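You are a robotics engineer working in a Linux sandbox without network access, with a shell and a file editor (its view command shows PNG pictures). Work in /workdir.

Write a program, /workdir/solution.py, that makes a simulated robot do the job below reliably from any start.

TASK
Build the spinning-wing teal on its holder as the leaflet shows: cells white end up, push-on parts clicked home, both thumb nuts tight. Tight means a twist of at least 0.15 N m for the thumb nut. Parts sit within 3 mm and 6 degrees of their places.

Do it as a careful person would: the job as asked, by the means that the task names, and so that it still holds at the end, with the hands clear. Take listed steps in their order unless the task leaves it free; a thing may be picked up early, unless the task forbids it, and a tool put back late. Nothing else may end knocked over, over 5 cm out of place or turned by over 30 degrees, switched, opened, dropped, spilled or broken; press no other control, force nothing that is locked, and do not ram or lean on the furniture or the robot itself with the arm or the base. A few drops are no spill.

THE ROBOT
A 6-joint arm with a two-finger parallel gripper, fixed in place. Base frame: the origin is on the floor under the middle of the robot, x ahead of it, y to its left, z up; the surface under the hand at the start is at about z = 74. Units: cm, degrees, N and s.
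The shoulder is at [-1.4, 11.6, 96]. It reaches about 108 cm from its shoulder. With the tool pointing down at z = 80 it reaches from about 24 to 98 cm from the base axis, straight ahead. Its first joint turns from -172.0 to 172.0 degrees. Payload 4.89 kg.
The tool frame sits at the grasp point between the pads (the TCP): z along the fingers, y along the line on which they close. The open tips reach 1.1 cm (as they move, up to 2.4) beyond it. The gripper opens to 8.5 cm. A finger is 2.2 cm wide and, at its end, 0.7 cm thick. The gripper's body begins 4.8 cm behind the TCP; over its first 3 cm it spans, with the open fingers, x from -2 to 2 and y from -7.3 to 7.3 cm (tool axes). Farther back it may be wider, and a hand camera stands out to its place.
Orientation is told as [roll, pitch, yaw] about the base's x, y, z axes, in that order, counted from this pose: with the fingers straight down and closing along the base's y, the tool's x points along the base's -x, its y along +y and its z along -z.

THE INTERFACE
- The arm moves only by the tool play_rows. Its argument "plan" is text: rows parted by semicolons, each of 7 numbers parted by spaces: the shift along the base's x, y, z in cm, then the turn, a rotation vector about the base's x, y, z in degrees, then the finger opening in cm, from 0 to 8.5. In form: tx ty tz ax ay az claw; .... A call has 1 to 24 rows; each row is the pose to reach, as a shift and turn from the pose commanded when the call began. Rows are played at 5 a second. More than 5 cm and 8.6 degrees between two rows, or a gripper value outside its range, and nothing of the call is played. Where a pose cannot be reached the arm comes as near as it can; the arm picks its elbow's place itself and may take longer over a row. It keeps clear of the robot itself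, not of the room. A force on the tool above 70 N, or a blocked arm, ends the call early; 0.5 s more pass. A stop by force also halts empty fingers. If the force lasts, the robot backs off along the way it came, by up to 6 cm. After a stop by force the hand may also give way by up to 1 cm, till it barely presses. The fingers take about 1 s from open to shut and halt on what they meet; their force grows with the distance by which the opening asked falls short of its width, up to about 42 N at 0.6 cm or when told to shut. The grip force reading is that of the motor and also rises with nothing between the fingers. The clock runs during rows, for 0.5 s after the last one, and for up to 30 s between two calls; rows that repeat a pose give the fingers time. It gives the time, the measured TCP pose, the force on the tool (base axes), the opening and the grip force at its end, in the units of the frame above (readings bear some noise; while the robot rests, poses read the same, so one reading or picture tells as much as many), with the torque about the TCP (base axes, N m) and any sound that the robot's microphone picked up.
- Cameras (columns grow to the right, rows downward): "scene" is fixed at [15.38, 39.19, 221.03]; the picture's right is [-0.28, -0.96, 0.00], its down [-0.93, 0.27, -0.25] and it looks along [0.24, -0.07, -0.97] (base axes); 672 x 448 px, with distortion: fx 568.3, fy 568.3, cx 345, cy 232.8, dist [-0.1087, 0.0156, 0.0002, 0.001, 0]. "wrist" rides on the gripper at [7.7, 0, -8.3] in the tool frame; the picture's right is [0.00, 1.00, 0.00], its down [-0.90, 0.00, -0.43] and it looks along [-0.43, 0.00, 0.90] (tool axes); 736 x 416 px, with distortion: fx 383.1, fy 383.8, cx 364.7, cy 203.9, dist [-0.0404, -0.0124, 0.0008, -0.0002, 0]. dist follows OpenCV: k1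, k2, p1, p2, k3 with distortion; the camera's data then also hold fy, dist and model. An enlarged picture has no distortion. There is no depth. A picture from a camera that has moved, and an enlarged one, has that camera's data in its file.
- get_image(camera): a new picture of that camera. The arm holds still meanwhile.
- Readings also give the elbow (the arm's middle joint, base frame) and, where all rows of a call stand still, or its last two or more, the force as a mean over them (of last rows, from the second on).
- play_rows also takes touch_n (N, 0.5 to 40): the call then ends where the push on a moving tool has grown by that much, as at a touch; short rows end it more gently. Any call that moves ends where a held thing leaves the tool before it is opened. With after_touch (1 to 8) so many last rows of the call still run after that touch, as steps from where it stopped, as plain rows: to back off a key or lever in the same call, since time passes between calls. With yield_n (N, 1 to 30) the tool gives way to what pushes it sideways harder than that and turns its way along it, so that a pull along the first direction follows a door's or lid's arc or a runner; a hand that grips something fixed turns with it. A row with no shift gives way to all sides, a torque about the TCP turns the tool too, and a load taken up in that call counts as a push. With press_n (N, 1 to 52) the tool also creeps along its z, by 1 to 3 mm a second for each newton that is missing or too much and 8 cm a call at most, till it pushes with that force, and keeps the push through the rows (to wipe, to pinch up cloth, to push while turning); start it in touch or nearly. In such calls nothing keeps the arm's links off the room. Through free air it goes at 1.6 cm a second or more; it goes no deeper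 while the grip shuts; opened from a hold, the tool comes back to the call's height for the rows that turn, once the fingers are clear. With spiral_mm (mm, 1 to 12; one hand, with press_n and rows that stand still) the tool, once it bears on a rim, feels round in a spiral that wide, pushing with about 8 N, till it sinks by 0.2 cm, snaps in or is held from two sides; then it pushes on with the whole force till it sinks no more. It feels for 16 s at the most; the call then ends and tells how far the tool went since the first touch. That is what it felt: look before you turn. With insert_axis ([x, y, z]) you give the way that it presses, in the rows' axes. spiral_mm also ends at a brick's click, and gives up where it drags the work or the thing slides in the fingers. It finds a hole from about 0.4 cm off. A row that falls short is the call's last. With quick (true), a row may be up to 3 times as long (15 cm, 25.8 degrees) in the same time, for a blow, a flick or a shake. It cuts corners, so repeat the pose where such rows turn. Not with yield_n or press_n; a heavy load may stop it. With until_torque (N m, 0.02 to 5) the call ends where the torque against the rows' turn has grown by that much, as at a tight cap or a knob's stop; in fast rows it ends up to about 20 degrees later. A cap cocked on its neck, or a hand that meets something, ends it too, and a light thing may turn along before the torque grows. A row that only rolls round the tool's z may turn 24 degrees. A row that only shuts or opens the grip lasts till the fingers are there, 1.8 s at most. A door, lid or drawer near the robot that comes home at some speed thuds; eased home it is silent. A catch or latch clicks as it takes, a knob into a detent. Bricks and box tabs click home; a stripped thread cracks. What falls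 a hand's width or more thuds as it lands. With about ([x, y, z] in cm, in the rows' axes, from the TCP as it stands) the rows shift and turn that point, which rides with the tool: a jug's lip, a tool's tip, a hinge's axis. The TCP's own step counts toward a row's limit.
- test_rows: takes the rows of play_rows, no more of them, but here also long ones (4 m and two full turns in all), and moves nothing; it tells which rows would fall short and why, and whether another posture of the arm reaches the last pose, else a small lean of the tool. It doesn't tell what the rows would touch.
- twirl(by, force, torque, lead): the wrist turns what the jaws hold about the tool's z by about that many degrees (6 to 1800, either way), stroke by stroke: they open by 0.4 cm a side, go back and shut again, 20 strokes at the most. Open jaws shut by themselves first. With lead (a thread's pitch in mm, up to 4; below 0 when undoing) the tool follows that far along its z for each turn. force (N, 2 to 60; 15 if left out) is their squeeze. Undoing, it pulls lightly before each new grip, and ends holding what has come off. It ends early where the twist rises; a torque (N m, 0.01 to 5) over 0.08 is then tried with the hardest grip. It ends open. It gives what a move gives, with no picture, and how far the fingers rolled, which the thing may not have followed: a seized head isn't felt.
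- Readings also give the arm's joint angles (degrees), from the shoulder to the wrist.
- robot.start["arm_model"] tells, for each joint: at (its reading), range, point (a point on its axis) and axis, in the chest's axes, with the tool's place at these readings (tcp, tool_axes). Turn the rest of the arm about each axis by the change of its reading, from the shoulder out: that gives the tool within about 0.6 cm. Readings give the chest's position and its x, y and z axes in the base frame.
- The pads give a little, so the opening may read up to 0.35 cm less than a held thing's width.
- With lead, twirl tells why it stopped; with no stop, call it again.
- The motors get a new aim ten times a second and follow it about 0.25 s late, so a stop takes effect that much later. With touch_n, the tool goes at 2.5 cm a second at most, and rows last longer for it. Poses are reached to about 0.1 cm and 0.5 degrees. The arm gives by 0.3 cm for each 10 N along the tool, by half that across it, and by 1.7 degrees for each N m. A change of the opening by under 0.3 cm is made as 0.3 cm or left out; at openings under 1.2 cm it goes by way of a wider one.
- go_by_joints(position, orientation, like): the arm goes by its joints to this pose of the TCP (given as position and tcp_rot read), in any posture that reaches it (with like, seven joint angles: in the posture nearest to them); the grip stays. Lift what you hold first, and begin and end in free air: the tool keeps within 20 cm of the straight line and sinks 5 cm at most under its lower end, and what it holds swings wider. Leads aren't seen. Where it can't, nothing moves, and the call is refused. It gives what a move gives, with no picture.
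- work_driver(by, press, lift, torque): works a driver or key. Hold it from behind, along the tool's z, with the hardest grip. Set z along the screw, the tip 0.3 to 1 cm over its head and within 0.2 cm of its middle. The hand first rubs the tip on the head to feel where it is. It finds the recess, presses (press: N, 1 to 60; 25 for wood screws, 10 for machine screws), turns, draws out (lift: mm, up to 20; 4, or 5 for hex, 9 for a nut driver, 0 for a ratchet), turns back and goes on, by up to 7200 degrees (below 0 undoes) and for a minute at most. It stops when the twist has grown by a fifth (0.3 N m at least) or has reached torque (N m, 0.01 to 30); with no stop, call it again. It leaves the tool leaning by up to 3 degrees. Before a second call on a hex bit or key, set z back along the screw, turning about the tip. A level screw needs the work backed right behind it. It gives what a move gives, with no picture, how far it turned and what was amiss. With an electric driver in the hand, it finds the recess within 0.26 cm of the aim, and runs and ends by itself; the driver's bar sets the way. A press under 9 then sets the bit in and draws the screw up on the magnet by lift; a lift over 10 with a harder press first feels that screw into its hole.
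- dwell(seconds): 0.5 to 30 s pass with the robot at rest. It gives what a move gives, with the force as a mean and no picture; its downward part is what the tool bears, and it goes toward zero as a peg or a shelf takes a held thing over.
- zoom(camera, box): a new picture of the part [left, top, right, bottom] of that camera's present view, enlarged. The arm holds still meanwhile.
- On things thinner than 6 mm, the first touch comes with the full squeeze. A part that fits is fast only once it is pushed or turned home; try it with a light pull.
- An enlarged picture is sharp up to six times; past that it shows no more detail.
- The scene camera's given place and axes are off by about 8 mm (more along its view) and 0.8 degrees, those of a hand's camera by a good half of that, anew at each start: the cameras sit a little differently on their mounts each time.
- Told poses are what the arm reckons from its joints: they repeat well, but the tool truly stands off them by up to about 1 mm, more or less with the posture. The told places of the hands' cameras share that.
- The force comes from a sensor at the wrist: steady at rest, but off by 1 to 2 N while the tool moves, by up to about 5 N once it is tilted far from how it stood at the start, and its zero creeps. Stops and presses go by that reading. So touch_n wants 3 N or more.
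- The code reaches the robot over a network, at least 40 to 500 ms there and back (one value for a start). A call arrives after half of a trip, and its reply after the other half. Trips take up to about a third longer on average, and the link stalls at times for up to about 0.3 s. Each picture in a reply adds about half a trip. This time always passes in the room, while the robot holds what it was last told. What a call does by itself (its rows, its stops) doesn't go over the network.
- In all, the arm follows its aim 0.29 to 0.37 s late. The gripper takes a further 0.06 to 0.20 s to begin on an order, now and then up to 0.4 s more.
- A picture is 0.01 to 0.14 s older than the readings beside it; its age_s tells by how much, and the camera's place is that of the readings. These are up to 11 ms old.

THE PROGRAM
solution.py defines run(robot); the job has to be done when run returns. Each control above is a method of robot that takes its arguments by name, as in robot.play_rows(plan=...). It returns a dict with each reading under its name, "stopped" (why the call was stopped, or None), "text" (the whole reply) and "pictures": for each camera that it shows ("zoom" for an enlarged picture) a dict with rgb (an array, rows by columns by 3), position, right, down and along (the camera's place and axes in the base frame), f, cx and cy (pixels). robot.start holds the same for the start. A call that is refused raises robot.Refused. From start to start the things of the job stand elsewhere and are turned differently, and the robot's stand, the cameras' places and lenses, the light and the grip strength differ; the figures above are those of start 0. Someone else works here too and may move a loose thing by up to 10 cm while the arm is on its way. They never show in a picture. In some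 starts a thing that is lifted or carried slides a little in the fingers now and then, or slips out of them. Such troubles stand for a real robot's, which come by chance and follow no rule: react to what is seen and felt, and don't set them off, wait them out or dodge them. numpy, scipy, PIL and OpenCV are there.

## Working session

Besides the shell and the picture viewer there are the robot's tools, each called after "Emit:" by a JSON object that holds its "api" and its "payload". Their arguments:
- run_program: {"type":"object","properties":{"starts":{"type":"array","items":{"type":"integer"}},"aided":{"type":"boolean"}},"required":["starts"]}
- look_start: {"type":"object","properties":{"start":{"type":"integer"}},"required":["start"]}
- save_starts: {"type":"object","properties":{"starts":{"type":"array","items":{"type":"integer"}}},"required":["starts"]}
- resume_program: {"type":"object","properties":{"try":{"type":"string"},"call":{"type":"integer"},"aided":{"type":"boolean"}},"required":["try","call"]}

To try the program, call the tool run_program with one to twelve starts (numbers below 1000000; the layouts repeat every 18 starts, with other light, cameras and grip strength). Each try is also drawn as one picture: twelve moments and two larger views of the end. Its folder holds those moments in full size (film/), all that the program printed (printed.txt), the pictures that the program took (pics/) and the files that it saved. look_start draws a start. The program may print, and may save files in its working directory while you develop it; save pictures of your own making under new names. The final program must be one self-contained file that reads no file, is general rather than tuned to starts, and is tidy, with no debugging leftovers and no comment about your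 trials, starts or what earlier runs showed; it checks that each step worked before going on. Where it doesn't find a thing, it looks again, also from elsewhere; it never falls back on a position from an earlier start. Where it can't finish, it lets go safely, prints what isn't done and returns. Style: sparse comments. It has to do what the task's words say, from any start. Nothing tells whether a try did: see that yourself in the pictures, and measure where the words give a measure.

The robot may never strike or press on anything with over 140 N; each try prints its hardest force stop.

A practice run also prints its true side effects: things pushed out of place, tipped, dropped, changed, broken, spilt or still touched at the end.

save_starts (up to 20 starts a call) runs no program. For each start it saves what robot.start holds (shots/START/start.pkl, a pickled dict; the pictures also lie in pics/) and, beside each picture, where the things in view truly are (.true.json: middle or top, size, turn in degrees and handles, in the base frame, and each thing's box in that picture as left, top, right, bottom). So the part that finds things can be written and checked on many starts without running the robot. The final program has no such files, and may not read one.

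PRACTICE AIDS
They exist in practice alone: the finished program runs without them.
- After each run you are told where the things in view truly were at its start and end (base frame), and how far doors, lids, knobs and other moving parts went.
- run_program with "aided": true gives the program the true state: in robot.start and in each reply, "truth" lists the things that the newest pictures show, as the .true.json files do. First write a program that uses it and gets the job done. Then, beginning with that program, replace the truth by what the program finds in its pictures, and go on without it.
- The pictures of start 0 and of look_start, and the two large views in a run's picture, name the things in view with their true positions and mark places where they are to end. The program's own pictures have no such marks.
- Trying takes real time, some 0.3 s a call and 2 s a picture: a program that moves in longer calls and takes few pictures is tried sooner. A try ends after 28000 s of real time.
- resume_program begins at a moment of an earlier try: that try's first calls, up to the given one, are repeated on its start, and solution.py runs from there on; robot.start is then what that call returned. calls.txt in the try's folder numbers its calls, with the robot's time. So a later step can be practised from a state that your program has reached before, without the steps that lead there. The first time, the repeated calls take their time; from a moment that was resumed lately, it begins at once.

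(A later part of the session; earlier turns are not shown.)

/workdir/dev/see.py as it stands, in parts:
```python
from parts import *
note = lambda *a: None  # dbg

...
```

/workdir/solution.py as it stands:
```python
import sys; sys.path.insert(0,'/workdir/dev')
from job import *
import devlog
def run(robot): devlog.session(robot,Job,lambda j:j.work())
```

```bash
cd /workdir; cat dev/kinds.py dev/arm.py dev/plan.py
```

```text
from see import *

# A hold is a place to pinch a part: the point between the pads, the line on which they close,
# the width there, the room to leave on each side, and how far the tips may go past the point.
Hold = namedtuple('Hold', 'point across width room depths')
Grip = namedtuple('Grip', 'tool width room cost')
UPRIGHT, OVER = shift(), turn('x', 180)
ON_X, ON_Y = [turn('y', 90), turn('y', -90)], [turn('x', 90), turn('x', -90)]
ON_BEAK = [turn('x', roll) @ turn('y', 26) for roll in (10, -10)]
FLAT, LEANING = (1.5, 1.5, 0.07, 0.3, 0.3, 20), (1.5, 1.5, 0.15, 4, 4, 20)
SNUG, LOOSE = (0.3, 0.05, 0.05, 1, 4, 1), (0.3, 0.15, 0.15, 4, 5, 4)


class Kind:
    """What is known of one kind of part.

    marks and spot: the colours that show it up, and their patches' radius. rests: the ways it can lie, of which
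    the first `usual` are looked for first. alike: turns that leave it the same. twin: a turn that only a close
    look tells. lean: how far the tool may lean when it puts the part in. slack and play: how far off it may be
    on the table and in the fingers."""

    def __init__(self, name, shape, marks, spot, rests, holds=(), usual=1, alike=(), twin=None, lean=0, slack=FLAT,
                 play=SNUG):
        self.name, self.shape, self.marks, self.spot, self.rests, self.holds = name, shape, marks.split(), spot, rests, holds
        self.usual, self.alike, self.lean, self.slack = rests[:usual], [UPRIGHT, *alike], lean, slack
        self.round, self.twin, self.play = len(alike) > 4, twin, np.array(play)
        self.looks = [r for r in rests if twin is None or r is not OVER]

    def same(self, A, B):
        """Whether the part lies much alike at both poses."""
        return any(abs(apply(A @ S, self.shape.vertices) - apply(B, self.shape.vertices)).max() < 0.2 + 0.2 * self.shape.radius
                   for S in self.alike)

    def grip(self, hold, angle, flip, depth, side=0.0):
        """The tool's pose in the part's frame; at angle 0 it comes from above."""
        y = -np.array(hold.across) * flip
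        z = apply(turn(hold.across, angle), -UP if abs(y[2]) < 0.5 else (-1, 0, 0))
        tool = shift(*hold.point)
        tool[:3, :3] = np.column_stack([np.cross(y, z), y, z])
        cost = 8 * abs(side) + 12 * (hold.depths[0] - depth) + 25 * self.holds.index(hold)
        return Grip(tool @ shift(side, 0, depth - tip_reach(hold.width)), hold.width, hold.room, cost)

    @cached_property
    def grips(self):
        return [self.grip(hold, angle, flip, depth, side) for hold in self.holds for angle in range(0, 360, 9)
                for flip in (1, -1) for depth in hold.depths for side in (0, 0.6, -0.6)]

    @cached_property
    def final_grips(self):
        hold = self.holds[0]
        return [self.grip(hold, angle, flip, hold.depths[0] - 0.011 * abs(angle))
                for angle in range(-self.lean, self.lean + 1, 5) for flip in (1, -1)]


ROUND = [turn('z', a) for a in range(15, 360, 15)]
HALF = [turn('z', 180)]
KINDS = {k.name: k for k in (
    Kind('holder', holder_shape(), 'olive', 4.0, [UPRIGHT]),
    Kind('wing', wing_shape(), 'green', 1.6, [shift(0, 0, 1.23), turn('y', -2.2)],
         [Hold((-1.4, 0, 0), (0, 1, 0), 1.6, 0.5, (0.55,))]),
    Kind('belly', belly_shape(), 'dark', 4.0, [UPRIGHT], [Hold((1.4, 0, 1.9), (0, 1, 0), 3.5, 0.25, (0.36,))], lean=20),
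    Kind('back', back_shape(), 'brown', 5.0, [UPRIGHT], [Hold((-0.3, 0, 5.7), (0, 1, 0), 2.22, 0.7, (0.62,))], lean=30),
    Kind('motor', motor_shape(), 'red', 1.5, [UPRIGHT, *ON_X],
         [Hold((0, 0, 3.8), (0, 1, 0), 2.8, 0.6, (0.6, 0.35)), Hold((0.83, 0, 3.3), (1, 0, 0), 4.46, 0.6, (0.8, 0.5))],
         lean=10),
    Kind('head', head_shape(), 'rust', 2.0, [*ON_Y, UPRIGHT, *ON_BEAK],
         [Hold((0.87, 0, 3.4), (0, 1, 0), 3.35, 0.7, (0.9,)), Hold((2.15, 0, 2.9), (1, 0, 0), 7.75, 0.37, (1.0, 0.6)),
          Hold((0.7, 0, 2.64), (0, 0, 1), 5.28, 0.6, (1.0, 0.6))],
         usual=2, slack=LEANING, play=LOOSE),
    Kind('receiver', receiver_shape(), 'orange', 1.6, [ON_X[0], UPRIGHT, ON_Y[0], OVER],
         [Hold((0, 0, 3.6), (0, 1, 0), 2.8, 0.6, (0.9, 0.45, 0.25)), Hold((0, 0, 3.4), (1, 0, 0), 1.2, 0.6, (0.9, 0.45)),
          Hold((0, 0, 1.0), (0, 1, 0), 2.8, 0.6, (0.9, 0.45, 0.25)), Hold((0, 0, 2.3), (0, 0, 1), 4.6, 0.6, (0.4, 0.25))],
         alike=HALF, twin=shift(0, 0, 4.6) @ OVER),
    Kind('bridge', bridge_shape(), 'yellow', 2.0, [UPRIGHT, OVER, *ON_X],
         [Hold((0, 0, 0.6), (0, 1, 0), 6.19, 0.5, (0.42, 0.25)), Hold((0, 0, 0.6), (1, 0, 0), 3.6, 0.6, (0.42, 0.25))],
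         alike=HALF, twin=shift(0, 0, 1.11) @ OVER),
    Kind('cell', cell_shape(), 'white blue', 0.9, [UPRIGHT, ON_X[0], OVER],
         [Hold((0, 0, 2.85), (0, 1, 0), 1.65, 0.5, (0.6, 0.35)), Hold((0, 0, 1.7), (0, 1, 0), 1.62, 0.5, (0.9, 0.45))],
         alike=ROUND),
    Kind('tail', tail_shape(), 'dark', 1.8, [UPRIGHT, *ON_Y],
         [Hold((-2.2, 0, 0.55), (0, 1, 0), 2.61, 0.5, (0.25,)), Hold((-2.45, 0, 0.55), (1, 0, 0), 6.7, 0.6, (0.35, 0.2))]),
    Kind('nut', nut_shape(), 'black', 1.3, [UPRIGHT, OVER, ON_X[0]],
         [Hold((0, 0, 0.96), (0, 1, 0), 2.4, 0.5, (0.5, 0.3))], alike=ROUND),
)}
from parts import *

DOWN = turn('y', 180)
MOUNT = shift(7.7, 0, -8.3) @ turn('y', -25.5) @ turn('z', 90)
WRIST_LIMIT, LINK_RADIUS = 171.0, 6.5
BODY = body_shape()


def between(A, B, t):
    T = twist(np.r_[0, 0, 0, np.radians(rotvec(B @ inv(A))) * t]) @ A
    T[:3, 3] = A[:3, 3] + t * (B[:3, 3] - A[:3, 3])
    return T


def apart(A, B):
    return np.linalg.norm(A[:3, 3] - B[:3, 3]), np.linalg.norm(rotvec(B @ inv(A)))


def raised(T, dz):
    return shift(0, 0, dz) @ T


def tilt(T):
    """How far the tool leans from straight down."""
    return np.degrees(np.arccos(np.clip(-T[2, 2], -1, 1)))


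class Arm:
    def __init__(self, robot):
        self.robot, start = robot, robot.start
        model = start['arm_model']
        point, axis = np.array(model['point']), np.array(model['axis'])
        self.base = point[0] @ np.array(start['chest axes']) + start['chest position']
        flat = point - np.outer(point @ axis[1], axis[1])
        self.upper, self.fore = np.linalg.norm(flat[3] - flat[1]), np.linalg.norm(flat[4] - flat[3])
        self.stretch = self.upper + self.fore
        self.offset = (point[6] - point[0]) @ axis[1]
        self.elbow_link = abs((point[6] - point[5]) @ axis[5])
        self.length = (np.array(model['tcp']) - point[5]) @ axis[6]
        self.mount, self.biases, self.holding, self.clicks, self.pops = MOUNT.copy(), [], 0.0, 0, 0
        self.read(start)
        self.aim, self.claw = self.pose.copy(), min(8.5, self.gap)
        self.lens = start['pictures']['wrist']

    def read(self, reply):
        self.reply = reply
        self.pose = shift(*reply['position'])
        self.pose[:3, :3] = Rotation.from_euler('xyz', reply['tcp_rot'], degrees=True).as_matrix() @ DOWN[:3, :3]
        self.gap, self.force = reply['finger_gap'], np.array(reply['contact_force'])
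        self.torque = np.array(reply['ft_torque'])
        self.listen(reply)

    def listen(self, reply):
        """Keeps count of the catches that snap home and of those that pop out again."""
        heard = str(reply.get('heard'))
        self.clicks, self.pops = self.clicks + heard.count('snap'), self.pops + heard.count('pop')
        return reply

    def wrist(self, p, z):
        """For the tool at p, pointing along z: the wrist's centre and the axis of the arm's plane."""
        centre = p - self.length * z
        x, y = centre[:2] - self.base[:2]
        a = np.arctan2(y, x) - np.arcsin(min(1.0, self.offset / np.hypot(x, y)))
        return centre, np.array([-np.sin(a), np.cos(a), 0])

    def posture(self, T):
        """The span from shoulder to wrist, the last joint's angle and the forearm's end."""
        z, y = T[:3, 2], T[:3, 1]
        centre, normal = self.wrist(T[:3, 3], z)
        end = centre + self.elbow_link * unit(np.cross(normal, z)) - self.offset * normal
        roll = np.degrees(np.arctan2(np.cross(normal, y) @ z, normal @ y))
        return np.linalg.norm(end - self.base), roll, end

    def links(self, T):
        """Points along the upper arm, the forearm and the wrist's joints."""
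        (span, _, end), (centre, normal) = self.posture(T), self.wrist(T[:3, 3], T[:3, 2])
        along, out = unit(end - self.base), (self.upper ** 2 - self.fore ** 2 + span ** 2) / (2 * span)
        elbow = self.base + out * along + np.sqrt(max(0.0, self.upper ** 2 - out ** 2)) * np.cross(along, normal)
        side = self.offset * normal
        return np.vstack([np.linspace(self.base, elbow, 10) + side, np.linspace(elbow, end, 12),
                          np.linspace(end, end + side, 5), np.linspace(end + side, centre, 4)])

    def hits(self, T, gap, others, margin):
        """Whether the hand at T, or the arm that holds it there, comes within margin of the others or the table."""
        if lowest(BODY, T) < TABLE + 0.6 or collides(hand_shape(round(gap, 1)), T, others, margin):
            return True
        links, room = self.links(T), LINK_RADIUS + max(margin, 0.0) + 0.8
        return (collides(BODY, T, others, margin + 0.4) or links[:, 2].min() < TABLE + room
                or any(shape.within(apply(inv(at), links), room) for shape, at in others))

    def beyond(self, T):
        """How far T is out of reach; below 0 if the arm would be folded too tightly there."""
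        span = self.posture(T)[0]
        return span - np.clip(span, 14 + tilt(T) / 4.5, self.stretch - 0.8)

    def reaches(self, T):
        _, roll, end = self.posture(T)
        outward = (end - self.base)[:2] @ (T[:2, 3] - self.base[:2]) > 0
        return outward and self.beyond(T) == 0 and abs(roll) < WRIST_LIMIT

    def rolled(self, p, z, roll):
        normal = self.wrist(p, z)[1]
        y = turn(z, roll)[:3, :3] @ unit(normal - (normal @ z) * z)
        T = shift(*p)
        T[:3, :3] = np.column_stack([np.cross(y, z), y, z])
        return T

    def in_reach(self, T):
        """T, moved towards the base or away from it until it is well within reach."""
        for _ in range(40):
            extra = self.beyond(T)
            if extra == 0:
                break
            T = shift(*-(extra + 0.1 * np.sign(extra)) * unit(T[:2, 3] - self.base[:2])) @ T
        return T

    def play(self, poses, claws=None, **options):
        """Plays the poses as rows; True if they all ran."""
        claws = [self.claw] * len(poses) if claws is None else claws
        while poses:
            n = min(24, len(poses))
            turns = [rotvec(T @ inv(self.aim)) for T in poses[:n]]
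            n = next((i for i, v in enumerate(turns) if np.linalg.norm(v) > 170), n)
            rows = [(*(T[:3, 3] - self.aim[:3, 3]), *v, c) for T, v, c in zip(poses[:n], turns, claws)]
            self.read(self.robot.play_rows(plan=';'.join(' '.join(f'{x:.4f}' for x in r) for r in rows), **options))
            self.claw, self.aim = claws[n - 1], poses[n - 1].copy()
            poses, claws = poses[n:], claws[n:]
            short = self.reply['stopped'] or apart(self.aim, self.pose)[0] > 2.0
            if short or 'press_n' in options:
                self.sync()
            if self.gap < self.holding - 0.55:
                raise Slipped()
            if short:
                return False
        return True

    def sync(self):
        """Takes the measured pose for the commanded one, which a stop or a press leaves unknown."""
        self.aim = self.pose.copy()

    def steps(self, A, B, step, angle=7.0):
        d, a = apart(A, B)
        n = max(1, int(np.ceil(max(d / step, a / angle))))
        return [between(A, B, (i + 1) / n) for i in range(n)]

    def line(self, T, step=2.0, rest=1, **options):
        return self.play(self.steps(self.aim, T, step) + [T] * rest, **options)

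    def roll(self, angle, wait=0, **options):
        turns = np.linspace(0, angle, int(abs(angle) / 20.5) + 2)[1:]
        return self.play([self.aim] * wait + [self.aim @ turn('z', a) for a in turns], **options)

    def route(self, T, height):
        """Up, round the base with the last joint kept in its range, and down to T."""
        A, B = (self.in_reach(raised(E, max(0.0, height - E[2, 3]))) for E in (self.aim, T))
        ra, rb = A[:3, 3] - self.base, B[:3, 3] - self.base
        a, b = (np.array([np.hypot(*r[:2]), heading(r), r[2], self.posture(E)[1], *E[:3, 2]]) for r, E in ((ra, A), (rb, B)))
        n = int(max(apart(A, B)[0] / 3, abs(b[3] - a[3]) / 6, apart(A, B)[1] / 6)) + 1
        path = [self.aim, A]
        for v in np.linspace(a, b, n + 1)[1:]:
            p = self.base + apply(turn('z', v[1]), [v[0], 0, v[2]])
            path.append(self.in_reach(self.rolled(p, unit(v[4:]), v[3])))
        return path + [T]

    def follow(self, path, claw=None, step=4.0):
        if claw is not None:
            self.claw = claw
        poses = [E for A, B in zip(path, path[1:]) if max(apart(A, B)) > 1e-3 for E in self.steps(A, B, step, 8.3)]
        if not self.play(poses + [path[-1]] * 2):
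            raise Stopped('the arm was stopped on its way: ' + str(self.reply['stopped']))

    def jaws(self, claw):
        self.play([self.aim] * 3, [float(np.clip(claw, 0, 8.5))] * 3)

    def look(self, points=None, most=4.0):
        """A picture from the hand's camera, enlarged round these points."""
        size = np.array(self.lens['rgb'].shape[1::-1], float)
        low, high = np.zeros(2), size
        if points is not None:
            Q = apply(inv(self.pose @ self.mount), points)
            uv = self.lens['f'] * Q[:, :2] / np.maximum(Q[:, 2:], 1.0) + [self.lens['cx'], self.lens['cy']]
            uv = np.clip(uv, 0, size)
            span = size * np.clip(((np.ptp(uv, axis=0) + 24) / size).max(), 1 / most, 1)
            low = np.clip((uv.min(0) + uv.max(0) - span) / 2, 0, size - span)
            high = low + span
        pic = self.listen(self.robot.zoom(camera='wrist', box=[int(round(x)) for x in (*low, *high)]))['pictures']['zoom']
        told = shift(*pic['position'])
        told[:3, :3] = Rotation.from_matrix(np.column_stack([pic['right'], pic['down'], pic['along']])).as_matrix()
        tool = told @ inv(MOUNT)
        if len(self.biases) < 10:
            self.biases.append(tool[:3, 3] - self.pose[:3, 3])
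        tool[:3, 3] -= np.median(self.biases, axis=0)
        return View(pic, tool, self.mount, [(hand_shape(self.gap), tool)])

    def facing(self, target, distance, yaw, lean):
        """The tool pose that puts the camera this far from target, its view leaning from the vertical."""
        T = turn('z', yaw) @ turn('y', 25.5 - lean) @ DOWN
        camera = T @ MOUNT
        T[:3, 3] = np.asarray(target) - distance * camera[:3, 2] - camera[:3, 3]
        return T
from arm import *
from kinds import *


def in_the_open(shape, pose, others, margin):
    return not any(collides(shape, raised(pose, h), others, margin) for h in (0, 2, 4, 6, 8))


def above_table(T, width):
    return T[2, 2] < -0.55 and lowest(hand_shape(round(width, 1)), T) > TABLE + 0.12


def backed(T, distance):
    return T @ shift(0, 0, -distance)


class Planner:
    """Chooses grips, and places to set a part down where it has to be taken anew.

    others are the things in the way now, and planned are those that will be when the part is taken again."""

    def __init__(self, arm, others, planned=()):
        self.arm, self.others = arm, others
        self.later = Planner(arm, others + planned) if planned else self

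    def near_enough(self, pose, grip):
        T = pose @ grip.tool
        return above_table(T, grip.width) and all(self.arm.reaches(E) for E in (T, raised(T, 2), backed(T, 5)))

    def way_out(self, kind, pose, grip):
        """The shift along the table that the held part needs before it can be lifted, or None if there is none."""
        def free(move, margin, slack=0.0):
            return not (collides(kind.shape, move @ pose, self.others, margin - slack)
                        or self.arm.hits(move @ pose @ grip.tool, grip.width, self.others, margin))

        slack = next((s for s in (0, 0.08, 0.2, 0.5, 0.9) if not collides(kind.shape, pose, self.others, 0.1 - s)), 1.5)
        for out in np.vstack([np.zeros(3)] + [ring(0, 0, 0, d, 8) for d in (1.5, 3, 5, 8)]):
            slide = np.linspace(0, out + 0.4 * UP, int(2.5 * np.linalg.norm(out)) + 1)[1:]
            if (all(free(shift(*out + h * UP), 0.3) for h in (1, 2, 4, 6.5, 9))
                    and all(free(shift(*p), 0.1, slack) for p in slide) and self.arm.reaches(shift(*out) @ pose @ grip.tool)):
                return shift(*out)
        return None

    def clear(self, kind, pose, grip, margin=0.25):
        T, gap = pose @ grip.tool, grip.width + 2 * grip.room
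        path = [backed(T, d) for d in (0, 2.5, 5)] + [raised(backed(T, 8), h) for h in (0, 4, 8) if tilt(T) > 5]
        return (not any(self.arm.hits(E, gap, self.others, margin) for E in path)
                and not self.arm.hits(T, gap, [(kind.shape, pose)], -0.05) and self.way_out(kind, pose, grip) is not None)

    def effort(self, pose, grip):
        T = pose @ grip.tool
        return grip.cost + tilt(T) ** 2 / 40 + abs(self.arm.posture(T)[1]) / 12 + 12 * max(0.0, -T[2, 0])

    def ranked(self, kind, pose, grips):
        """Ways to take the part, best first, as its pose (one of those that are alike) and the grip."""
        ways = [(pose @ S, g) for S in kind.alike for g in grips if (pose[2] @ S @ g.tool)[2] < -0.55]
        return sorted((w for w in ways if self.near_enough(*w)), key=lambda w: self.effort(*w))

    def direct(self, kind, pose, grips):
        """A way to take the part with one of these grips, or None."""
        ways = self.ranked(kind, pose, grips)
        return next((w for margin in (0.7, 0.2) for w in ways if self.clear(kind, *w, margin)), None)

    def regrasp(self, kind, pose, grips, spots, detour=True):
        """A way to take the part and a pose to leave it in that is nearer to allowing one of these grips, or None."""
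        now = max((pose @ S)[2, 2] for S in kind.alike)
        ways = self.ranked(kind, pose, kind.grips)
        clear = lru_cache(None)(lambda i: self.clear(kind, *ways[i]))
        better = sorted((r for r in kind.rests if not r[2, 3] and r[2, 2] > min(now + 0.3, 0.9)), key=lambda r: -r[2, 2])
        for rest in better + [None] * detour:
            laid = [resting(kind.shape, shift(*-p[:3, 3]) @ p if rest is None else rest) for p, _ in ways]
            costs = [(self.effort(p, g) + tilt(L @ g.tool) ** 2 / 40, i) for i, ((p, g), L) in enumerate(zip(ways, laid))
                     if above_table(L @ g.tool, g.width)]
            for i in islice((i for _, i in sorted(costs) if clear(i)), 6):
                for new in islice(self.later.places(kind, laid[i], ways[i][1], spots), 40):
                    if (self.later.regrasp(kind, new, grips, spots, False) if rest is None
                            else rest[2, 2] < 0.9 or self.later.direct(kind, new, grips)):
                        return *ways[i], new
        return None

    def way(self, kind, pose, grips, spots):
        """The next move towards one of these grips: the part's pose, a grip, and where to set it down, if anywhere."""
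        way = self.direct(kind, pose, grips) if self.later is self else None
        return (*way, None) if way else self.regrasp(kind, pose, grips, spots)

    def places(self, kind, rest, grip, spots):
        for x, y in spots:
            poses = [shift(x, y) @ turn('z', yaw) @ rest for yaw in range(0, 360, 15)]
            for pose in sorted((p for p in poses if self.near_enough(p, grip)), key=lambda p: self.effort(p, grip)):
                if in_the_open(kind.shape, pose, self.others, 1.5) and self.clear(kind, pose, grip, 0.7):
                    yield pose
```

```bash
cd /workdir; cat dev/bench.py
```

```text
from plan import *
from devlog import note  # dev

LEAFLET, ELBOW_ROOM = leaflet_shape(), Shape().solid(lathe(0, 0, (0, 8), (6, 8)))
SURVEY = [(48, -14), (70, -12), (68, 20), (46, 20), (46, 58), (66, 56)]
WIDER = [(36, -24), (60, -34), (82, 2), (78, 38), (58, 72), (36, 70), (34, 38), (34, 4)]


def around(shape, pose, margin):
    P = apply(pose, shape.vertices)
    return np.vstack([P + margin * d for d in np.vstack([np.eye(3), -np.eye(3)])])


class Part:
    def __init__(self, name, kind, seat):
        self.name, self.kind, self.shape, self.seat = name, KINDS[kind], KINDS[kind].shape, seat
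        self.pose, self.last, self.grips, self.tries = None, None, [], 0
        self.inspected = self.sorted = self.built = False


class Bench:
    """Knows where things lie, and finds, takes and sets down parts."""

    def __init__(self, arm, parts):
        self.arm, self.parts, self.holder = arm, parts, Part('holder', 'holder', None)
        self.leaflet, self.held, self.grasp, self.grip = None, None, None, None
        self.bare, self.shunned = [], []

    def others(self, *without):
        known = [(p.shape, p.pose) for p in (self.holder, *self.parts)
                 if p.pose is not None and p is not self.held and p not in without]
        return known + [(LEAFLET, self.leaflet)] * (self.leaflet is not None)

    def look(self, points=None, *without):
        view = self.arm.look(points)
        view.blockers += self.others(*without)
        if self.held:
            view.blockers.append((self.held.shape, view.tool @ self.grasp))
        return view

    def blocked(self, path, gap, margin):
        others = self.others()
        return any(self.arm.hits(T, gap, others, margin)
                   or self.held and collides(self.held.shape, T @ self.grasp, others, margin) for T in path)

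    def travel(self, T, claw=None):
        """Goes to T: straight if that is near and free, else over the top of everything on the way."""
        arm = self.arm
        gap = arm.gap if claw is None else claw
        distance, angle = apart(arm.aim, T)
        if distance < 9 and angle < 20 and not self.blocked(arm.steps(arm.aim, T, 1.0), max(gap, arm.gap), 0.3):
            return arm.follow([arm.aim, T], claw, 2.0)
        hanging = [lowest(hand_shape(0.0), E) - E[2, 3] for E in (arm.aim, T)]
        hanging += [lowest(self.held.shape, E @ self.grasp) - E[2, 3] for E in (arm.aim, T) if self.held]
        tallest = max([3.0] + [np.ptp(p.shape.vertices[:, 2]) for p in self.parts if not p.built and p is not self.held])
        height = TABLE + tallest + 1.5 - min(hanging) if self.leaflet is not None else 106.0
        while height < 114 and self.blocked(arm.route(T, height)[1:-1], gap, 1.2):
            height += 2
        arm.follow(arm.route(T, height), claw)

    def overlook(self, target, distance, lean, yaw=0):
        T = self.arm.in_reach(self.arm.facing(target, distance, yaw, lean))
        while self.blocked([T], 8.5, 2.0):
            T = self.arm.in_reach(raised(T, 2))
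        self.travel(T, 8.5)

    def wide_view(self, x, y, distance=46):
        self.overlook((x, y, TABLE), distance, 8 if x < 50 else 20)
        return self.arm.look()

    def colours(self, views, middle=None, paints=None):
        if middle is None:
            middle = (62, 20) if self.holder.pose is None else self.holder.pose[:2, 3] - (3, 0)
        out = [Colours(v, middle) for v in views]
        for c in out:
            for shape, pose in self.others():
                c.cover(shape, pose, 1, paints)
        return out

    def spot(self, parts, views, passes=(True, False)):
        """Looks for these parts in the views, first as they usually lie, then in any way; True if all were found."""
        colours = self.colours(views)
        for usual in passes:
            for part in sorted((p for p in parts if p.pose is None), key=lambda p: list(KINDS).index(p.kind.name)):
                score, pose = search(part.kind, colours, part.kind.usual if usual else part.kind.looks)
                note('spot', part.name, score, pose)  # dev
                if score > (0.62 if usual else 0.52):
                    part.pose, part.inspected, part.sorted = pose, False, False
                    for c in colours:
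                        c.cover(part.shape, pose)
        return all(p.pose is not None for p in parts)

    def survey(self):
        """Finds the holder, the leaflet and all loose parts, and notes where the table is bare."""
        loose = [p for p in self.parts if not p.built and p is not self.held]
        views = [self.wide_view(*at) for at in SURVEY[::1 if self.arm.pose[1, 3] < 20 else -1]]
        spare = iter(WIDER)

        def find(parts):
            while not self.spot(parts, views):
                more = [self.wide_view(*at) for at in islice(spare, 4)]
                if not more:
                    return False
                views.extend(more)
            return True

        for part in loose:
            part.pose = None
        if self.holder.pose is None:
            if not find([self.holder]):
                raise Trouble('the holder was not found')
            self.leaflet = find_leaflet(self.colours(views), self.holder.pose)[1]
            self.calibrate()
            for view in views:
                view.mount = self.arm.mount
            self.leaflet = None
            self.leaflet = find_leaflet(self.colours(views), self.holder.pose)[1]
        find(loose)
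        grid = np.stack(np.meshgrid(np.arange(30, 76, 2.0), np.arange(-20, 62, 2.0), TABLE), -1).reshape(-1, 3)
        P = grid[:, None] + np.vstack([ring(0, 0, 0, r, 12) for r in (0.5, 3, 5.5)])
        colours = [Colours(v, self.holder.pose[:2, 3]) for v in views]
        self.bare = grid[(np.max([c.view.at(c['table'], P) for c in colours], axis=0) > 0.4).mean(1) > 0.93, :2]

    def calibrate(self):
        """Finds how the camera sits on the hand, from the finger pads and the holder seen from four sides."""
        arm, holder, views = self.arm, self.holder, []
        for yaw, lean in ((0, 2), (-75, 25), (85, 25), (0, 28)):
            self.overlook(apply(holder.pose, (0, 0, 2)), 26, lean, yaw)
            views.append(arm.look())
        pads = Item(views[0].blockers[0][0], shift(), [0.005] * 6, True)
        items, slack = [Item(holder.shape, holder.pose, (2, 2, 0.1, 0.15, 0.15, 5)), pads], (0.6, 0.6, 0.8, 0.7, 0.7, 0.7)
        poses, scores, arm.mount = adjust(items, views, (1.2, 1.0, 0.8) + ROUGH + FINE, slack)
        note('calib', np.array(scores), inv(MOUNT) @ arm.mount, poses[0])  # dev
        holder.pose = poses[0]

    def locate(self, part):
        """Measures where a loose part lies from where the hand is now; False if it is not there."""
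        shape, pose = part.shape, part.pose
        view = self.look(around(shape, pose, 1.0), part)
        turns = not (part.kind.round and abs(pose[2, 2]) > 0.9)
        pose = scan(shape, pose, view, (0.9, 0.9, 0, 0, 0, 8 * turns))
        slack = FLAT if part.inspected else part.kind.slack
        pose, score = fit(shape, pose, [view], (*slack[:5], 10 if turns else 0.1))
        note('locate', part.name, score, inv(part.pose) @ pose, view=view, items=[(shape, pose)])  # dev
        part.pose = pose if score > 0.45 else None
        return part.pose is not None

    def inspect(self, part):
        """Tells from close by and from two sides how a part lies; False if it is not there."""
        middle, views = apply(part.pose, part.shape.middle), []
        for yaw in (0, 80 * np.sign(middle[1] - self.holder.pose[1, 3])):
            self.overlook(middle, 18 + 1.5 * part.shape.radius, 28, yaw)
            views.append(self.look(ring(*middle, part.shape.radius + 3), part))
        part.pose = None
        score, pose = search(part.kind, self.colours(views, middle[:2]), part.kind.looks, True)
        for view in views:  # dev
            note('inspect', part.name, score, pose, view=view, items=[(part.shape, pose)] * (pose is not None))  # dev
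        if score > 0.5:
            part.pose, part.inspected = pose, True
        return part.pose is not None

    def tell_ends(self, part):
        """Looks straight down on a lying part to tell its tapered foot from its top."""
        shape, twin = part.shape, part.kind.twin
        self.overlook(apply(part.pose, shape.middle), 18, 0)
        if self.locate(part):
            view = self.arm.look(around(shape, part.pose, 0.3), 6.0)
            pose = fit(shape, part.pose, [view], FLAT)[0]
            note('ends', likelier(shape, pose, pose @ twin, view), pose, view=view, items=[])  # dev
            part.pose, part.sorted = pose if likelier(shape, pose, pose @ twin, view) > 0 else pose @ twin, True

    def refind(self, part):
        for distance in (34, 46) if part.last is not None else ():
            if self.spot([part], [self.wide_view(*part.last[:2], distance)], [False]) and self.inspect(part):
                return
        self.survey()
        if part.pose is None or not self.inspect(part):
            raise Trouble(f'the {part.name} was not found')

    def way(self, planner, part):
        return planner.way(part.kind, part.pose, part.grips, self.spots(part, planner.later.others))

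    def move(self, part, planned=(), make_room=True):
        """Tries the next move towards one of the part's last grips; True if it ends with the part held so."""
        if part.pose is None:
            self.refind(part)
        part.last = apply(part.pose, part.shape.middle)
        if part.kind.name == 'receiver' and not part.sorted and abs(part.pose[2, 2]) < 0.5:
            self.tell_ends(part)
            return False
        way = self.way(Planner(self.arm, self.others(part), planned), part)
        if way is None and make_room and self.make_room(part, planned):
            return False
        if way is None:
            raise Trouble(f'there is no way to take the {part.name}')
        part.pose, grip, new = way
        if self.pick(part, grip) and new is not None:
            self.put_down(new)
        return self.held is part

    def make_room(self, part, planned):
        """Moves away a loose part that is in the way of taking this one; False if there is none."""
        near = sorted((p for p in self.parts if p.pose is not None and not p.built and p is not part),
                      key=lambda p: np.linalg.norm(apply(p.pose, p.shape.skin) - part.last, axis=1).min())
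        for without in [[p] for p in near[:3]] + [near[:2], near[:3]]:
            if self.way(Planner(self.arm, self.others(part, *without), planned), part):
                note('room for', part.name, without[0].name)  # dev
                self.move(without[0], [*planned, (ELBOW_ROOM, shift(*part.last[:2], TABLE))], False)
                return True
        return False

    def take(self, part):
        """Ends with the part in one of its last grips, setting it down and taking it anew where that is needed."""
        if not any(self.move(part) for _ in range(14)):
            raise Trouble(f'the {part.name} could not be taken')

    def spots(self, part, others):
        """Places on the bare table to set the part down, the handiest first."""
        near = apply(self.arm.pose @ self.grasp if part is self.held else part.pose, part.shape.middle)[:2]
        spots = np.vstack([near, self.bare])
        out = np.linalg.norm(spots - self.arm.base[:2], axis=1)
        room = cKDTree(np.vstack([apply(pose, shape.skin)[:, :2] for shape, pose in others])).query(spots)[0]
        cost = np.linalg.norm(spots - near, axis=1) + 3 * np.maximum(0, abs(out - 52) - 10)
        cost += sum(100 * (np.linalg.norm(spots - p, axis=1) < 15) for p in self.shunned)
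        return spots[np.argsort(cost + 5 * np.maximum(0, 4 + part.shape.radius - room))][:60]

    def pick(self, part, grip):
        arm, opening, expected = self.arm, min(8.5, grip.width + 2 * grip.room), part.pose
        T = part.pose @ grip.tool
        self.travel(next(E for E in (backed(T, d) for d in (8, 6.5, 5)) if arm.reaches(E)), opening)
        if not self.locate(part):
            return False
        distance, angle = apart(expected @ grip.tool, part.pose @ grip.tool)
        if distance > 0.8 or angle > 8:
            return False
        T = part.pose @ grip.tool
        low = raised(T, max(0.0, TABLE + 0.18 - lowest(hand_shape(round(grip.width, 1)), T)))
        arm.line(backed(low, 4), 1.5, rest=0)
        if not arm.line(low, 0.5, touch_n=6):
            arm.line(backed(arm.pose, 5), 1.0)
            return False
        arm.jaws(0)
        note('pick', part.name, arm.gap - grip.width, inv(T) @ arm.pose, arm.force)  # dev
        if not -0.45 < arm.gap - grip.width < 0.25:
            arm.jaws(opening)
            arm.line(backed(arm.aim, 5), 1.0)
            return False
        off = (inv(arm.pose) @ T)[:3, 3] * [1, 0, 1]
        self.held, self.grip, self.grasp, arm.holding = part, grip, shift(*off) @ inv(grip.tool), grip.width
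        part.inspected = False
        out = Planner(arm, self.others()).way_out(part.kind, part.pose, grip)
        if out is not None and out[:3, 3].any():
            arm.line(raised(out @ arm.aim, 0.4), 0.5, rest=0)
        arm.line(raised(arm.aim, 2), 0.7, rest=0)
        return True

    def let_go(self, away=5.0):
        part, arm = self.held, self.arm
        part.pose, self.held, arm.holding = arm.pose @ self.grasp, None, 0.0
        arm.jaws(self.grip.width + 2 * self.grip.room)
        arm.line(backed(arm.aim, away), 1.0)
        arm.sync()

    def lose(self):
        """Notes that the held part has slipped out, and backs away from it."""
        part, arm = self.held, self.arm
        part.last = apply(arm.pose @ self.grasp, part.shape.middle)
        part.pose, self.held, arm.holding = None, None, 0.0
        arm.line(raised(arm.aim, 5), 1.0)

    def see_held(self, view):
        """Measures how the held part sits in the fingers; False if it has slid far or does not look right."""
        shape, play, middle = self.held.shape, self.held.kind.play, shift(*self.held.shape.middle)
        grasp, score = fit(shape, self.grasp, [view], play, (0.3,) + FINE, True)
        starts = self.grasp, scan(shape, self.grasp, view, (0.9, 0, 0.9, 0, 20, 0), True)
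        free = np.maximum(play, (0.5, 0, 0.5, 2, 6, 2))
        slid, better = max((fit(shape, s, [view], free, (0.3,) + FINE, True) for s in starts), key=lambda f: f[1])
        c = shift(*apply(self.grasp, shape.middle))  # dev
        note('held', self.held.name, score, inv(c) @ grasp @ inv(self.grasp) @ c, 'free', better, inv(c) @ slid @ inv(self.grasp) @ c, view=view, items=[(shape, view.tool @ (slid if better > score + 0.06 else grasp))])  # dev
        if better > score + (-0.02 if apart(self.grasp @ middle, grasp @ middle)[0] > 0.12 else 0.06):
            grasp, score = slid, better
        if score > 0.5:
            self.grasp = grasp
            view.blockers[-1] = (shape, view.tool @ grasp)
        distance, angle = apart(self.grasp @ middle, inv(self.grip.tool) @ middle)
        return score > 0.5 and distance < 0.6 and angle < 10

    def set_aside(self):
        """Sets the held part down on the bare table, the way up that it is."""
        kind, pose = self.held.kind, self.arm.pose @ self.grasp
        pose, rest = max(((pose @ S, r) for S in kind.alike for r in kind.rests if not r[2, 3]), key=lambda t: t[0][2, :3] @ t[1][2, :3])
        grip = self.grip._replace(tool=inv(pose) @ self.arm.pose)
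        new = next(Planner(self.arm, self.others()).places(kind, resting(kind.shape, rest), grip, self.spots(self.held, self.others())), None)
        if new is None:
            raise Trouble(f'there is no room to set the {self.held.name} down')
        self.grip, self.grasp = grip, inv(grip.tool)
        self.put_down(new)

    def put_down(self, pose):
        arm, part = self.arm, self.held
        self.travel(raised(pose, 2.0) @ inv(self.grasp))
        self.see_held(self.look(around(part.shape, arm.pose @ self.grasp, 0.7)))
        arm.line(raised(pose, 0.6) @ inv(self.grasp), 0.7)
        arm.line(raised(arm.aim, -1.4), 0.12, touch_n=4)
        note('down', part.name, inv(pose) @ arm.pose @ self.grasp, arm.force)  # dev
        self.let_go()
        part.last = apply(part.pose, part.shape.middle)
        if self.inspect(part) and part.kind.twin is not None and part.pose[:3, 2] @ pose[:3, 2] < -0.7:
            part.pose = part.pose @ part.kind.twin
```

```bash
cd /workdir; cat dev/job.py
```

```text
from bench import *
from devlog import note, checkpoint  # dev

STEPS = [
    ('belly shell', 'belly', shift()),
    ('wing motor', 'motor', shift(1.4, 0, 1.4)),
    ('receiver', 'receiver', shift(-2.03, 0, 1.4)),
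    ('front cell', 'cell', shift(-4.8, 0, 1.4)),
    ('rear cell', 'cell', shift(-7, 0, 1.4)),
    ('battery bridge', 'bridge', shift(-5.9, 0, 4.8)),
    ('tail', 'tail', shift(-10, 0, 3.05)),
    ('back shell', 'back', shift(-0.05, 0, 4)),
    ('front thumb nut', 'nut', shift(6.6, 0, 7.6)),
    ('rear thumb nut', 'nut', shift(-10, 0, 6.4)),
    ('head', 'head', shift(10.34, 0, 5.8)),
    ('right wing', 'wing', shift(1.4, -6.19, 4.01) @ turn('z', 90)),
    ('left wing', 'wing', shift(1.4, 6.19, 4.01) @ turn('z', -90)),
]

# How a part goes in: the part that it is aimed by, how far from its seat it first meets its place and how far a light
# touch may leave it, whether it clicks, where the finger tips can press on it and at what opening, and, for a part
# too long to feel round with, the offsets at which to try it.
Joint = namedtuple('Joint', 'mark entry stand clicks top gap nudges', defaults=[0.0, ()])
SIDEWAYS = [shift(), shift(0, 0.1), shift(0, -0.1)]
JOINTS = {
    'belly': Joint(None, 0.96, 0.3, True, (1.4, 0, 2.25), 2.9),
    'motor': Joint('belly', 0.85, 0.3, True, (0, 0, 4.4)),
    'receiver': Joint('belly', 1.2, 0.3, True, (0, 0, 4.6)),
    'cell': Joint('belly', 1.6, 0.0, False, (0, 0, 3.43)),
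    'bridge': Joint('belly', 0.85, 0.2, True, (0, 0, 1.11)),
    'tail': Joint('belly', 4.64, 0.65, False, (-2.2, 0, 0.9)),
    'back': Joint(None, 4.87, 0.9, False, (-0.3, 0, 6.38),
                  nudges=SIDEWAYS + [turn('z', 0.6), turn('z', -0.6), shift(0.1), shift(-0.1)]),
    'nut': Joint('belly', 1.3, 0.56, False, (0, 0, 1.51)),
    'head': Joint('back', 1.34, 0.5, True, (0.6, 0, 5.07)),
    'wing': Joint('motor', 1.5, 0.75, True, (-0.36, 0, 0.7), nudges=SIDEWAYS + [shift(0, 0, -0.1), shift(0, 0, 0.1)]),
}
TIGHT = 0.15


def way_in(part, seat):
    return seat[:3, 0] if part.kind.name == 'wing' else -seat[:3, 2]


class Job(Bench):
    def __init__(self, robot):
        super().__init__(Arm(robot), [Part(*step) for step in STEPS])
        self.duck, self.faults = None, []

    def grips_for(self, part):
        """The grips in which the part can be put in its place, with the camera over the beak or the blade."""
        seat, planner = self.duck @ part.seat, Planner(self.arm, [])
        side = -1 if part.kind.name == 'wing' else 1
        return [g for g in part.kind.final_grips if planner.near_enough(seat, g) and side * g.tool[0, 0] > 0]

    def clear_site(self):
        """Moves aside the parts that the growing teal would put out of reach."""
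        for n, part in enumerate(self.parts[1:], 1):
            planned = [(p.shape, self.duck @ p.seat) for p in self.parts[:n]]
            for _ in range(8):
                if part.pose is None:
                    self.refind(part)
                later = Planner(self.arm, self.others(*self.parts[:n + 1]) + planned)
                if in_the_open(part.shape, part.pose, planned, 0.8) and self.way(later, part):
                    break
                note('clear', part.name)  # dev
                self.move(part, planned)

    def measure_belly(self):
        """Measures how the belly shell has come to sit on the holder, with the hand empty."""
        belly, views = self.parts[0], []
        for lean in (0, 24):
            self.overlook(apply(self.duck, (-1, 0, 4)), 30, lean)
            views.append(self.look(None, belly))
        pose, score = fit(belly.shape, self.duck, views, (0.2, 0.2, 0.05, 0.15, 0.15, 2), (0.3,) + FINE)
        for view in views:  # dev
            note('belly', score, inv(self.duck) @ pose, view=view, items=[(belly.shape, pose)])  # dev
        if score < 0.4:
            raise Trouble('the belly shell does not sit on its holder')
        self.duck = pose
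        for part in self.parts:
            if part.built:
                part.pose = pose @ part.seat

    def seat_of(self, part, view):
        """The part's seat, measured from what is already built."""
        mark = next((p for p in self.parts if p.kind.name == JOINTS[part.kind.name].mark), None)
        if mark:
            pose, score = fit(mark.shape, self.duck @ mark.seat, [view], (0.15, 0.15, 0.04, 0.1, 0.1, 0.3), FINE[1:])
            note('mark', score, inv(self.duck @ mark.seat) @ pose, view=view, items=[(mark.shape, pose), (part.shape, view.tool @ self.grasp)])  # dev
            if score > 0.4:
                return pose @ inv(mark.seat) @ part.seat
        return self.duck @ part.seat

    def left(self, seat):
        """How far the held part is from its seat, along the way it goes in."""
        return (seat[:3, 3] - (self.arm.pose @ self.grasp)[:3, 3]) @ way_in(self.held, seat)

    def aside(self, seat):
        """How far the held part is off the line on which it goes in."""
        off = seat[:3, 3] - (self.arm.pose @ self.grasp)[:3, 3]
        return np.linalg.norm(np.cross(off, way_in(self.held, seat)))

    def align(self, part, nudge):
        """Brings the held part just before its seat, and tells where that is; None if it needs a new grip."""
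        arm, entry = self.arm, JOINTS[part.kind.name].entry

        def before(distance):
            return shift(*-distance * way_in(part, seat)) @ seat @ inv(self.grasp)

        seat = self.duck @ part.seat
        self.travel(before(entry + 1.5))
        arm.sync()
        view = self.look(np.vstack([around(part.shape, arm.pose @ self.grasp, 0.7), around(part.shape, seat, 2.0)]))
        if not self.see_held(view):
            return None
        seat = self.seat_of(part, view) @ nudge
        arm.line(before(entry + 0.5), 0.5)
        return seat

    def push(self, way, distance, force):
        """Moves along way till the push has grown to force; the arm's own give is allowed for."""
        self.arm.line(shift(*(distance + 0.04 * force + 0.1) * way) @ self.arm.pose, 0.25 if force < 8 else 0.12, touch_n=force)

    def stuck(self, seat):
        return self.left(seat) > JOINTS[self.held.kind.name].stand + 0.25

    def feel_round(self, seat):
        """Finds the held part's place by a spiral, and sets the part straight again."""
        arm = self.arm
        arm.play([arm.aim] * 3, press_n=14, spiral_mm=4, insert_axis=[float(k) for k in way_in(self.held, seat)])
        note('spiral', inv(seat) @ arm.pose @ self.grasp, arm.force, arm.reply.get('heard'), arm.reply['stopped'])  # dev
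        arm.line(shift(*(arm.pose @ self.grasp - seat)[:3, 3]) @ seat @ inv(self.grasp), 0.3)

    def enter(self, part):
        """Guides the held part in as far as a light push takes it, and tells where its seat is; None if it won't go."""
        nudges, wing = JOINTS[part.kind.name].nudges, part.kind.name == 'wing'
        for nudge in nudges or [shift()] * 2:
            seat = self.align(part, nudge)
            if seat is None:
                break
            for force in {'back': (5,), 'wing': (5, 9)}.get(part.kind.name, (5, 14)):
                if self.stuck(seat):
                    self.push(way_in(part, seat), self.left(seat) - wing * (0.45 + 0.04 * force), force)
                    note('touch', inv(seat) @ self.arm.pose @ self.grasp, force, self.arm.force, self.arm.reply.get('heard'))  # dev
            if self.stuck(seat) and not nudges:
                self.feel_round(seat)
            if not self.stuck(seat) and self.aside(seat) < 0.55:
                return seat
            self.pull_out(seat)
        return None

    def pull_out(self, seat):
        clear = JOINTS[self.held.kind.name].entry + 1.5 - self.left(seat)
        self.arm.line(shift(*-clear * way_in(self.held, seat)) @ self.arm.pose, 0.3)

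    def press(self, part, force):
        """Presses on the part with the finger tips, and tells how far above its seat it stands then."""
        arm, joint = self.arm, JOINTS[part.kind.name]
        T = self.duck @ shift(*apply(part.seat, joint.top)) @ turn('x', 180) @ shift(0, 0, -tip_reach(joint.gap))
        self.travel(backed(T, joint.entry + 2.5))
        arm.jaws(joint.gap)
        self.push(-UP, joint.entry + 2.5, 5)
        self.push(-UP, max(0.0, arm.pose[2, 3] - T[2, 3]), force)
        height = arm.pose[2, 3] - T[2, 3]
        note('press', inv(T) @ arm.pose, arm.force, arm.reply.get('heard'))  # dev
        arm.line(backed(T, 4), 1.0)
        arm.sync()
        return height

    def push_home(self, part, seat, clicks):
        """Pushes the held part ever harder till it has clicked, if it has a catch."""
        arm = self.arm
        for force in (24, 32) if JOINTS[part.kind.name].clicks else ():
            if arm.clicks == clicks or self.left(seat) > 0.2:
                self.push(way_in(part, seat), max(0.0, self.left(seat)), force)
                note('push', force, inv(seat) @ arm.pose @ self.grasp, arm.force, arm.reply.get('heard'))  # dev
                arm.line(arm.pose, 0.3, rest=0)

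    def ease_home(self, wing, seat, clicks):
        """Creeps on with the held wing till it clicks: a knock on its axle can unlatch the motor."""
        arm, way, start = self.arm, way_in(wing, seat), self.arm.pose
        for depth in np.arange(0.07, self.left(seat) + 0.6, 0.07):
            if arm.clicks > clicks or abs(arm.force @ way) > 14:
                break
            arm.play([shift(*depth * way) @ start] * 2)
        note('eased', inv(seat) @ arm.pose @ self.grasp, arm.force, arm.reply.get('heard'))  # dev

    def insert(self, part):
        """Puts the held part in its place, pushes it home and lets go, or else sets it down for a new try."""
        arm, joint, clicks, wing = self.arm, JOINTS[part.kind.name], self.arm.clicks, part.kind.name == 'wing'
        seat = self.enter(part)
        if seat is None:
            return self.set_aside()
        (self.ease_home if wing else self.push_home)(part, seat, clicks)
        seated, part.tries = self.left(seat) < 0.25, part.tries + 1
        home = seated and (arm.clicks > clicks or not joint.clicks)
        if not home and part.tries < 3 and (wing or part.kind.twin is not None and seated):
            self.pull_out(seat)
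            if wing:
                return self.insert(part)
            self.grasp = self.grasp @ part.kind.twin
            return self.set_aside()
        self.let_go()
        part.pose, part.last = seat, seat[:3, 3]
        if not (home or wing or part.kind.name == 'nut'):
            home = any(self.press(part, force) < 0.25 or arm.clicks > clicks for force in (34 if joint.clicks else 10, 34))
        if not self.is_there(part):
            part.pose = None
            return
        if part.kind.name == 'nut':
            home = self.run_down(part) or self.run_down(part)
            if home and not self.tighten(part):
                self.faults.append(f'the {part.name} was not felt to be tight')
        if not (home or wing):
            raise Trouble(f'the {part.name} is not home')
        part.built = True

    def is_there(self, part):
        pose = raised(part.pose, JOINTS['nut'].stand * (part.kind.name == 'nut'))
        view = self.look(around(part.shape, pose, 1.0), part)
        seen, score = fit(part.shape, pose, [view], (0.1, 0.1, 0.2, 1, 1, 1), (0.3,) + FINE)
        note('placed', part.name, score, inv(pose) @ seen, view=view, items=[(part.shape, seen)])  # dev
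        return score > 0.3

    def run_down(self, nut):
        """Spins the nut down its stud with the shut finger tips on its top: the shell leaves no room to turn a grip.

        True if it has come down."""
        arm, joint = self.arm, JOINTS['nut']
        top = apply(nut.pose, joint.top) + tip_reach(0) * UP
        height, stalls = joint.stand + 0.2, 0
        arm.jaws(0)
        for _ in range(16):
            arm.line(arm.rolled(top + (height + 0.4) * UP, -UP, arm.posture(arm.aim)[1]), 1.0, rest=0)
            arm.roll(-160 - arm.posture(arm.aim)[1])
            self.push(-UP, 0.6, 4)
            before = arm.pose[2, 3] - top[2]
            for _ in range(2):
                arm.roll(160, 2, press_n=8 + 4 * stalls)
            arm.line(raised(arm.aim, 0.8), 0.4, rest=2)
            arm.sync()
            note('spun', before, arm.pose[2, 3] - top[2])  # dev
            if height - before < 0.04:
                stalls += 1
                if before < 0.12 or stalls > 3:
                    break
            height = before
        arm.line(raised(arm.aim, 3), 1.5, rest=0)
        arm.roll(-arm.posture(arm.aim)[1])
        return height < 0.25

    def twist_on(self, nut):
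        """The twist with which the nut resists the hand."""
        arm = self.arm
        return (arm.torque + np.cross((arm.pose - nut.pose)[:3, 3], arm.force) / 100)[2]

    def tighten(self, nut):
        """Turns the nut in short strokes, gripped off the pads' middle to clear the shell; True once it is tight."""
        arm, aside, firm = self.arm, 0.5 * np.sign(nut.seat[0, 3]), 0

        def at(angle, height=0.5):
            return nut.pose @ turn('z', -angle) @ shift(aside, 0, height + tip_reach(2.4)) @ turn('x', 180)

        arm.follow([arm.aim, at(-20, 3.0)], 3.0)
        arm.sync()
        arm.line(at(-20), 0.3, touch_n=6)
        zeros = [self.twist_on(nut)]
        for _ in range(10):
            arm.jaws(0)
            twists = []
            for angle in range(-16, 21, 4):
                arm.play([at(angle)])
                twists.append(self.twist_on(nut) - np.median(zeros))
                if twists[-1] > 1.5 * TIGHT:
                    break
            note('tight', np.array(twists), zeros[-1], arm.reply['grip_force'], arm.force, arm.reply.get('heard'))  # dev
            arm.jaws(3.0)
            zeros.append(self.twist_on(nut))
            firm += max(twists) > 1.2 * TIGHT
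            if firm == 2:
                break
            arm.line(at(-20), rest=2)
        arm.line(raised(arm.aim, 5), 1.0)
        arm.sync()
        return firm > 0

    def recover(self):
        """Backs away from what the arm has met, frees the hand and looks at the table anew."""
        self.shunned.append(self.arm.pose[:2, 3])
        self.arm.line(raised(self.arm.aim, 5), 1.0)
        if self.held:
            self.set_aside()
        self.survey()

    def catches_out(self):
        return sum(JOINTS[p.kind.name].clicks for p in self.parts if p.built) - self.arm.clicks + self.arm.pops

    def secure(self, *kinds):
        """Presses on these kinds of part in turn while a catch is out. A press on a wing's hub reaches the motor."""
        for kind in kinds:
            for part in self.parts:
                if part.kind.name == kind and self.catches_out() > 0:
                    self.press(part, 18 if kind == 'wing' else 34)

    def mount(self, part):
        stopped = False
        for _ in range(7):
            try:
                if stopped:
                    stopped = False
                    self.recover()
                if part is self.parts[0]:
                    self.clear_site()
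                elif part.kind.name in ('motor', 'back') and self.held is not part:
                    self.secure(*('bridge', 'receiver', 'motor') * (part.kind.name == 'back'))
                    self.measure_belly()
                checkpoint(self, part.name)  # dev
                if self.held is not part:  # dev
                    self.take(part)  # dedent
                checkpoint(self, part.name + ' held')  # dev
                self.insert(part)
            except Slipped:
                note('SLIPPED', self.held.name, self.arm.pose, self.arm.reply['stopped'], self.arm.reply.get('heard'))  # dev
                self.lose()
            except Stopped:
                note('STOPPED', self.arm.pose, self.arm.reply['stopped'])  # dev
                if len(self.shunned) > 2:
                    raise
                stopped = True
            if part.built:
                return
        raise Trouble(f'the {part.name} could not be put in its place')

    def build(self):
        if self.duck is None:  # dev
            self.survey()  # dedent
            self.duck = self.holder.pose @ shift(2.2, 0, 4)  # dedent
            checkpoint(self, 'survey')  # dev
        for part in self.parts:
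            part.grips = self.grips_for(part)
        for part in self.parts:
            if not part.built:  # dev
                self.mount(part)  # dedent
        self.secure('wing', 'head', 'back')
        note('clicks', self.arm.clicks, self.arm.pops, self.catches_out())  # dev
        checkpoint(self, 'end')  # dev
        if self.catches_out() > 0:
            self.faults.append('a push-on part was not heard to click home')

    def withdraw(self):
        """Lets go safely of what the hand still holds, and takes the hand clear."""
        arm = self.arm
        with suppress(Trouble, arm.robot.Refused):
            if self.held:
                self.set_aside()
        with suppress(Trouble, arm.robot.Refused):
            if self.held:
                arm.line(raised(arm.aim, TABLE - arm.aim[2, 3]), 0.4, touch_n=5)
                self.let_go()
        arm.holding = 0.0
        with suppress(arm.robot.Refused):
            arm.line(arm.in_reach(raised(arm.aim, max(2.0, 104 - arm.aim[2, 3]))))

    def work(self):
        try:
            self.build()
        except Exception as trouble:
            note('TROUBLE', trouble)  # dev
            if not isinstance(trouble, Trouble): import traceback; open('exc.txt', 'w').write(traceback.format_exc())  # dev
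            self.faults.append(str(trouble))
        self.withdraw()
        missing = [p.name for p in self.parts if not p.built]
        if missing:
            self.faults.append('not in place: ' + ', '.join(missing))
        print('Not done: ' + '; '.join(self.faults) if self.faults else 'The teal is built.')


def run(robot):
    Job(robot).work()
```

```bash
cd /workdir; ls dev/drops.txt; cat dev/resume.txt; echo ---; cat dev/build.py; sed -i 's/^note = lambda \*a: None  # dbg$/note = lambda *a: None  # dev/; s/  # dbg$/  # dev/' dev/see.py; python3 dev/build.py; python3 -m pyflakes solution.py 2>&1 | head; wc solution.py; grep -n 'note\|checkpoint\|# dev\|dedent' solution.py; head -30 solution.py
```

```text
/workdir/runs/030_start49/cp465.pkl
---
import re,sys
out=['"""Builds the spinning-wing teal on its holder.\n\nParts are found by colour and measured by fitting their edges in the pictures of the hand\'s camera. Poses are 4 x 4\nmatrices in cm. A part\'s seat is its pose in the frame of the belly shell, whose x points to the beak.\n"""']
for n,m in enumerate('geo parts see kinds arm plan bench job'.split()):
    L=[]
    for l in open(f'/workdir/dev/{m}.py').read().split('\n'):
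        if l.endswith('# dev') or re.match(r'from (geo|parts|see|kinds|arm|plan|bench|job) import',l): continue
        if l.endswith('  # dedent'): l=l[4:-10]
        L.append(l)
    out.append('\n'.join(L).strip('\n'))
s=out[0]+'\n'+'\n\n\n'.join(out[1:])+'\n'
open(sys.argv[1] if len(sys.argv)>1 else '/workdir/solution.py','w').write(s)
compile(s,'solution','exec'); print(len(s.split('\n')),'lines')
1804 lines
python3.13: No module named pyflakes
 1803 11511 89806 solution.py
1243:        """Finds the holder, the leaflet and all loose parts, and notes where the table is bare."""
"""Builds the spinning-wing teal on its holder.

Parts are found by colour and measured by fitting their edges in the pictures of the hand's camera. Poses are 4 x 4
matrices in cm. A part's seat is its pose in the frame of the belly shell, whose x points to the beak.
"""
from collections import namedtuple
from contextlib import suppress
from functools import cached_property, lru_cache
from itertools import islice

import cv2
import numpy as np
from scipy.interpolate import CubicSpline
from scipy.ndimage import maximum_filter
from scipy.spatial import ConvexHull, cKDTree
from scipy.spatial.transform import Rotation

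UP = np.array([0.0, 0.0, 1.0])
TABLE = 74.0
Solid = namedtuple('Solid', 'planes points middle radius paint')


class Trouble(Exception):
    """A step did not work out."""


class Slipped(Trouble):
    """What the fingers held has left them."""

ls: cannot access 'dev/drops.txt': No such file or directory
```

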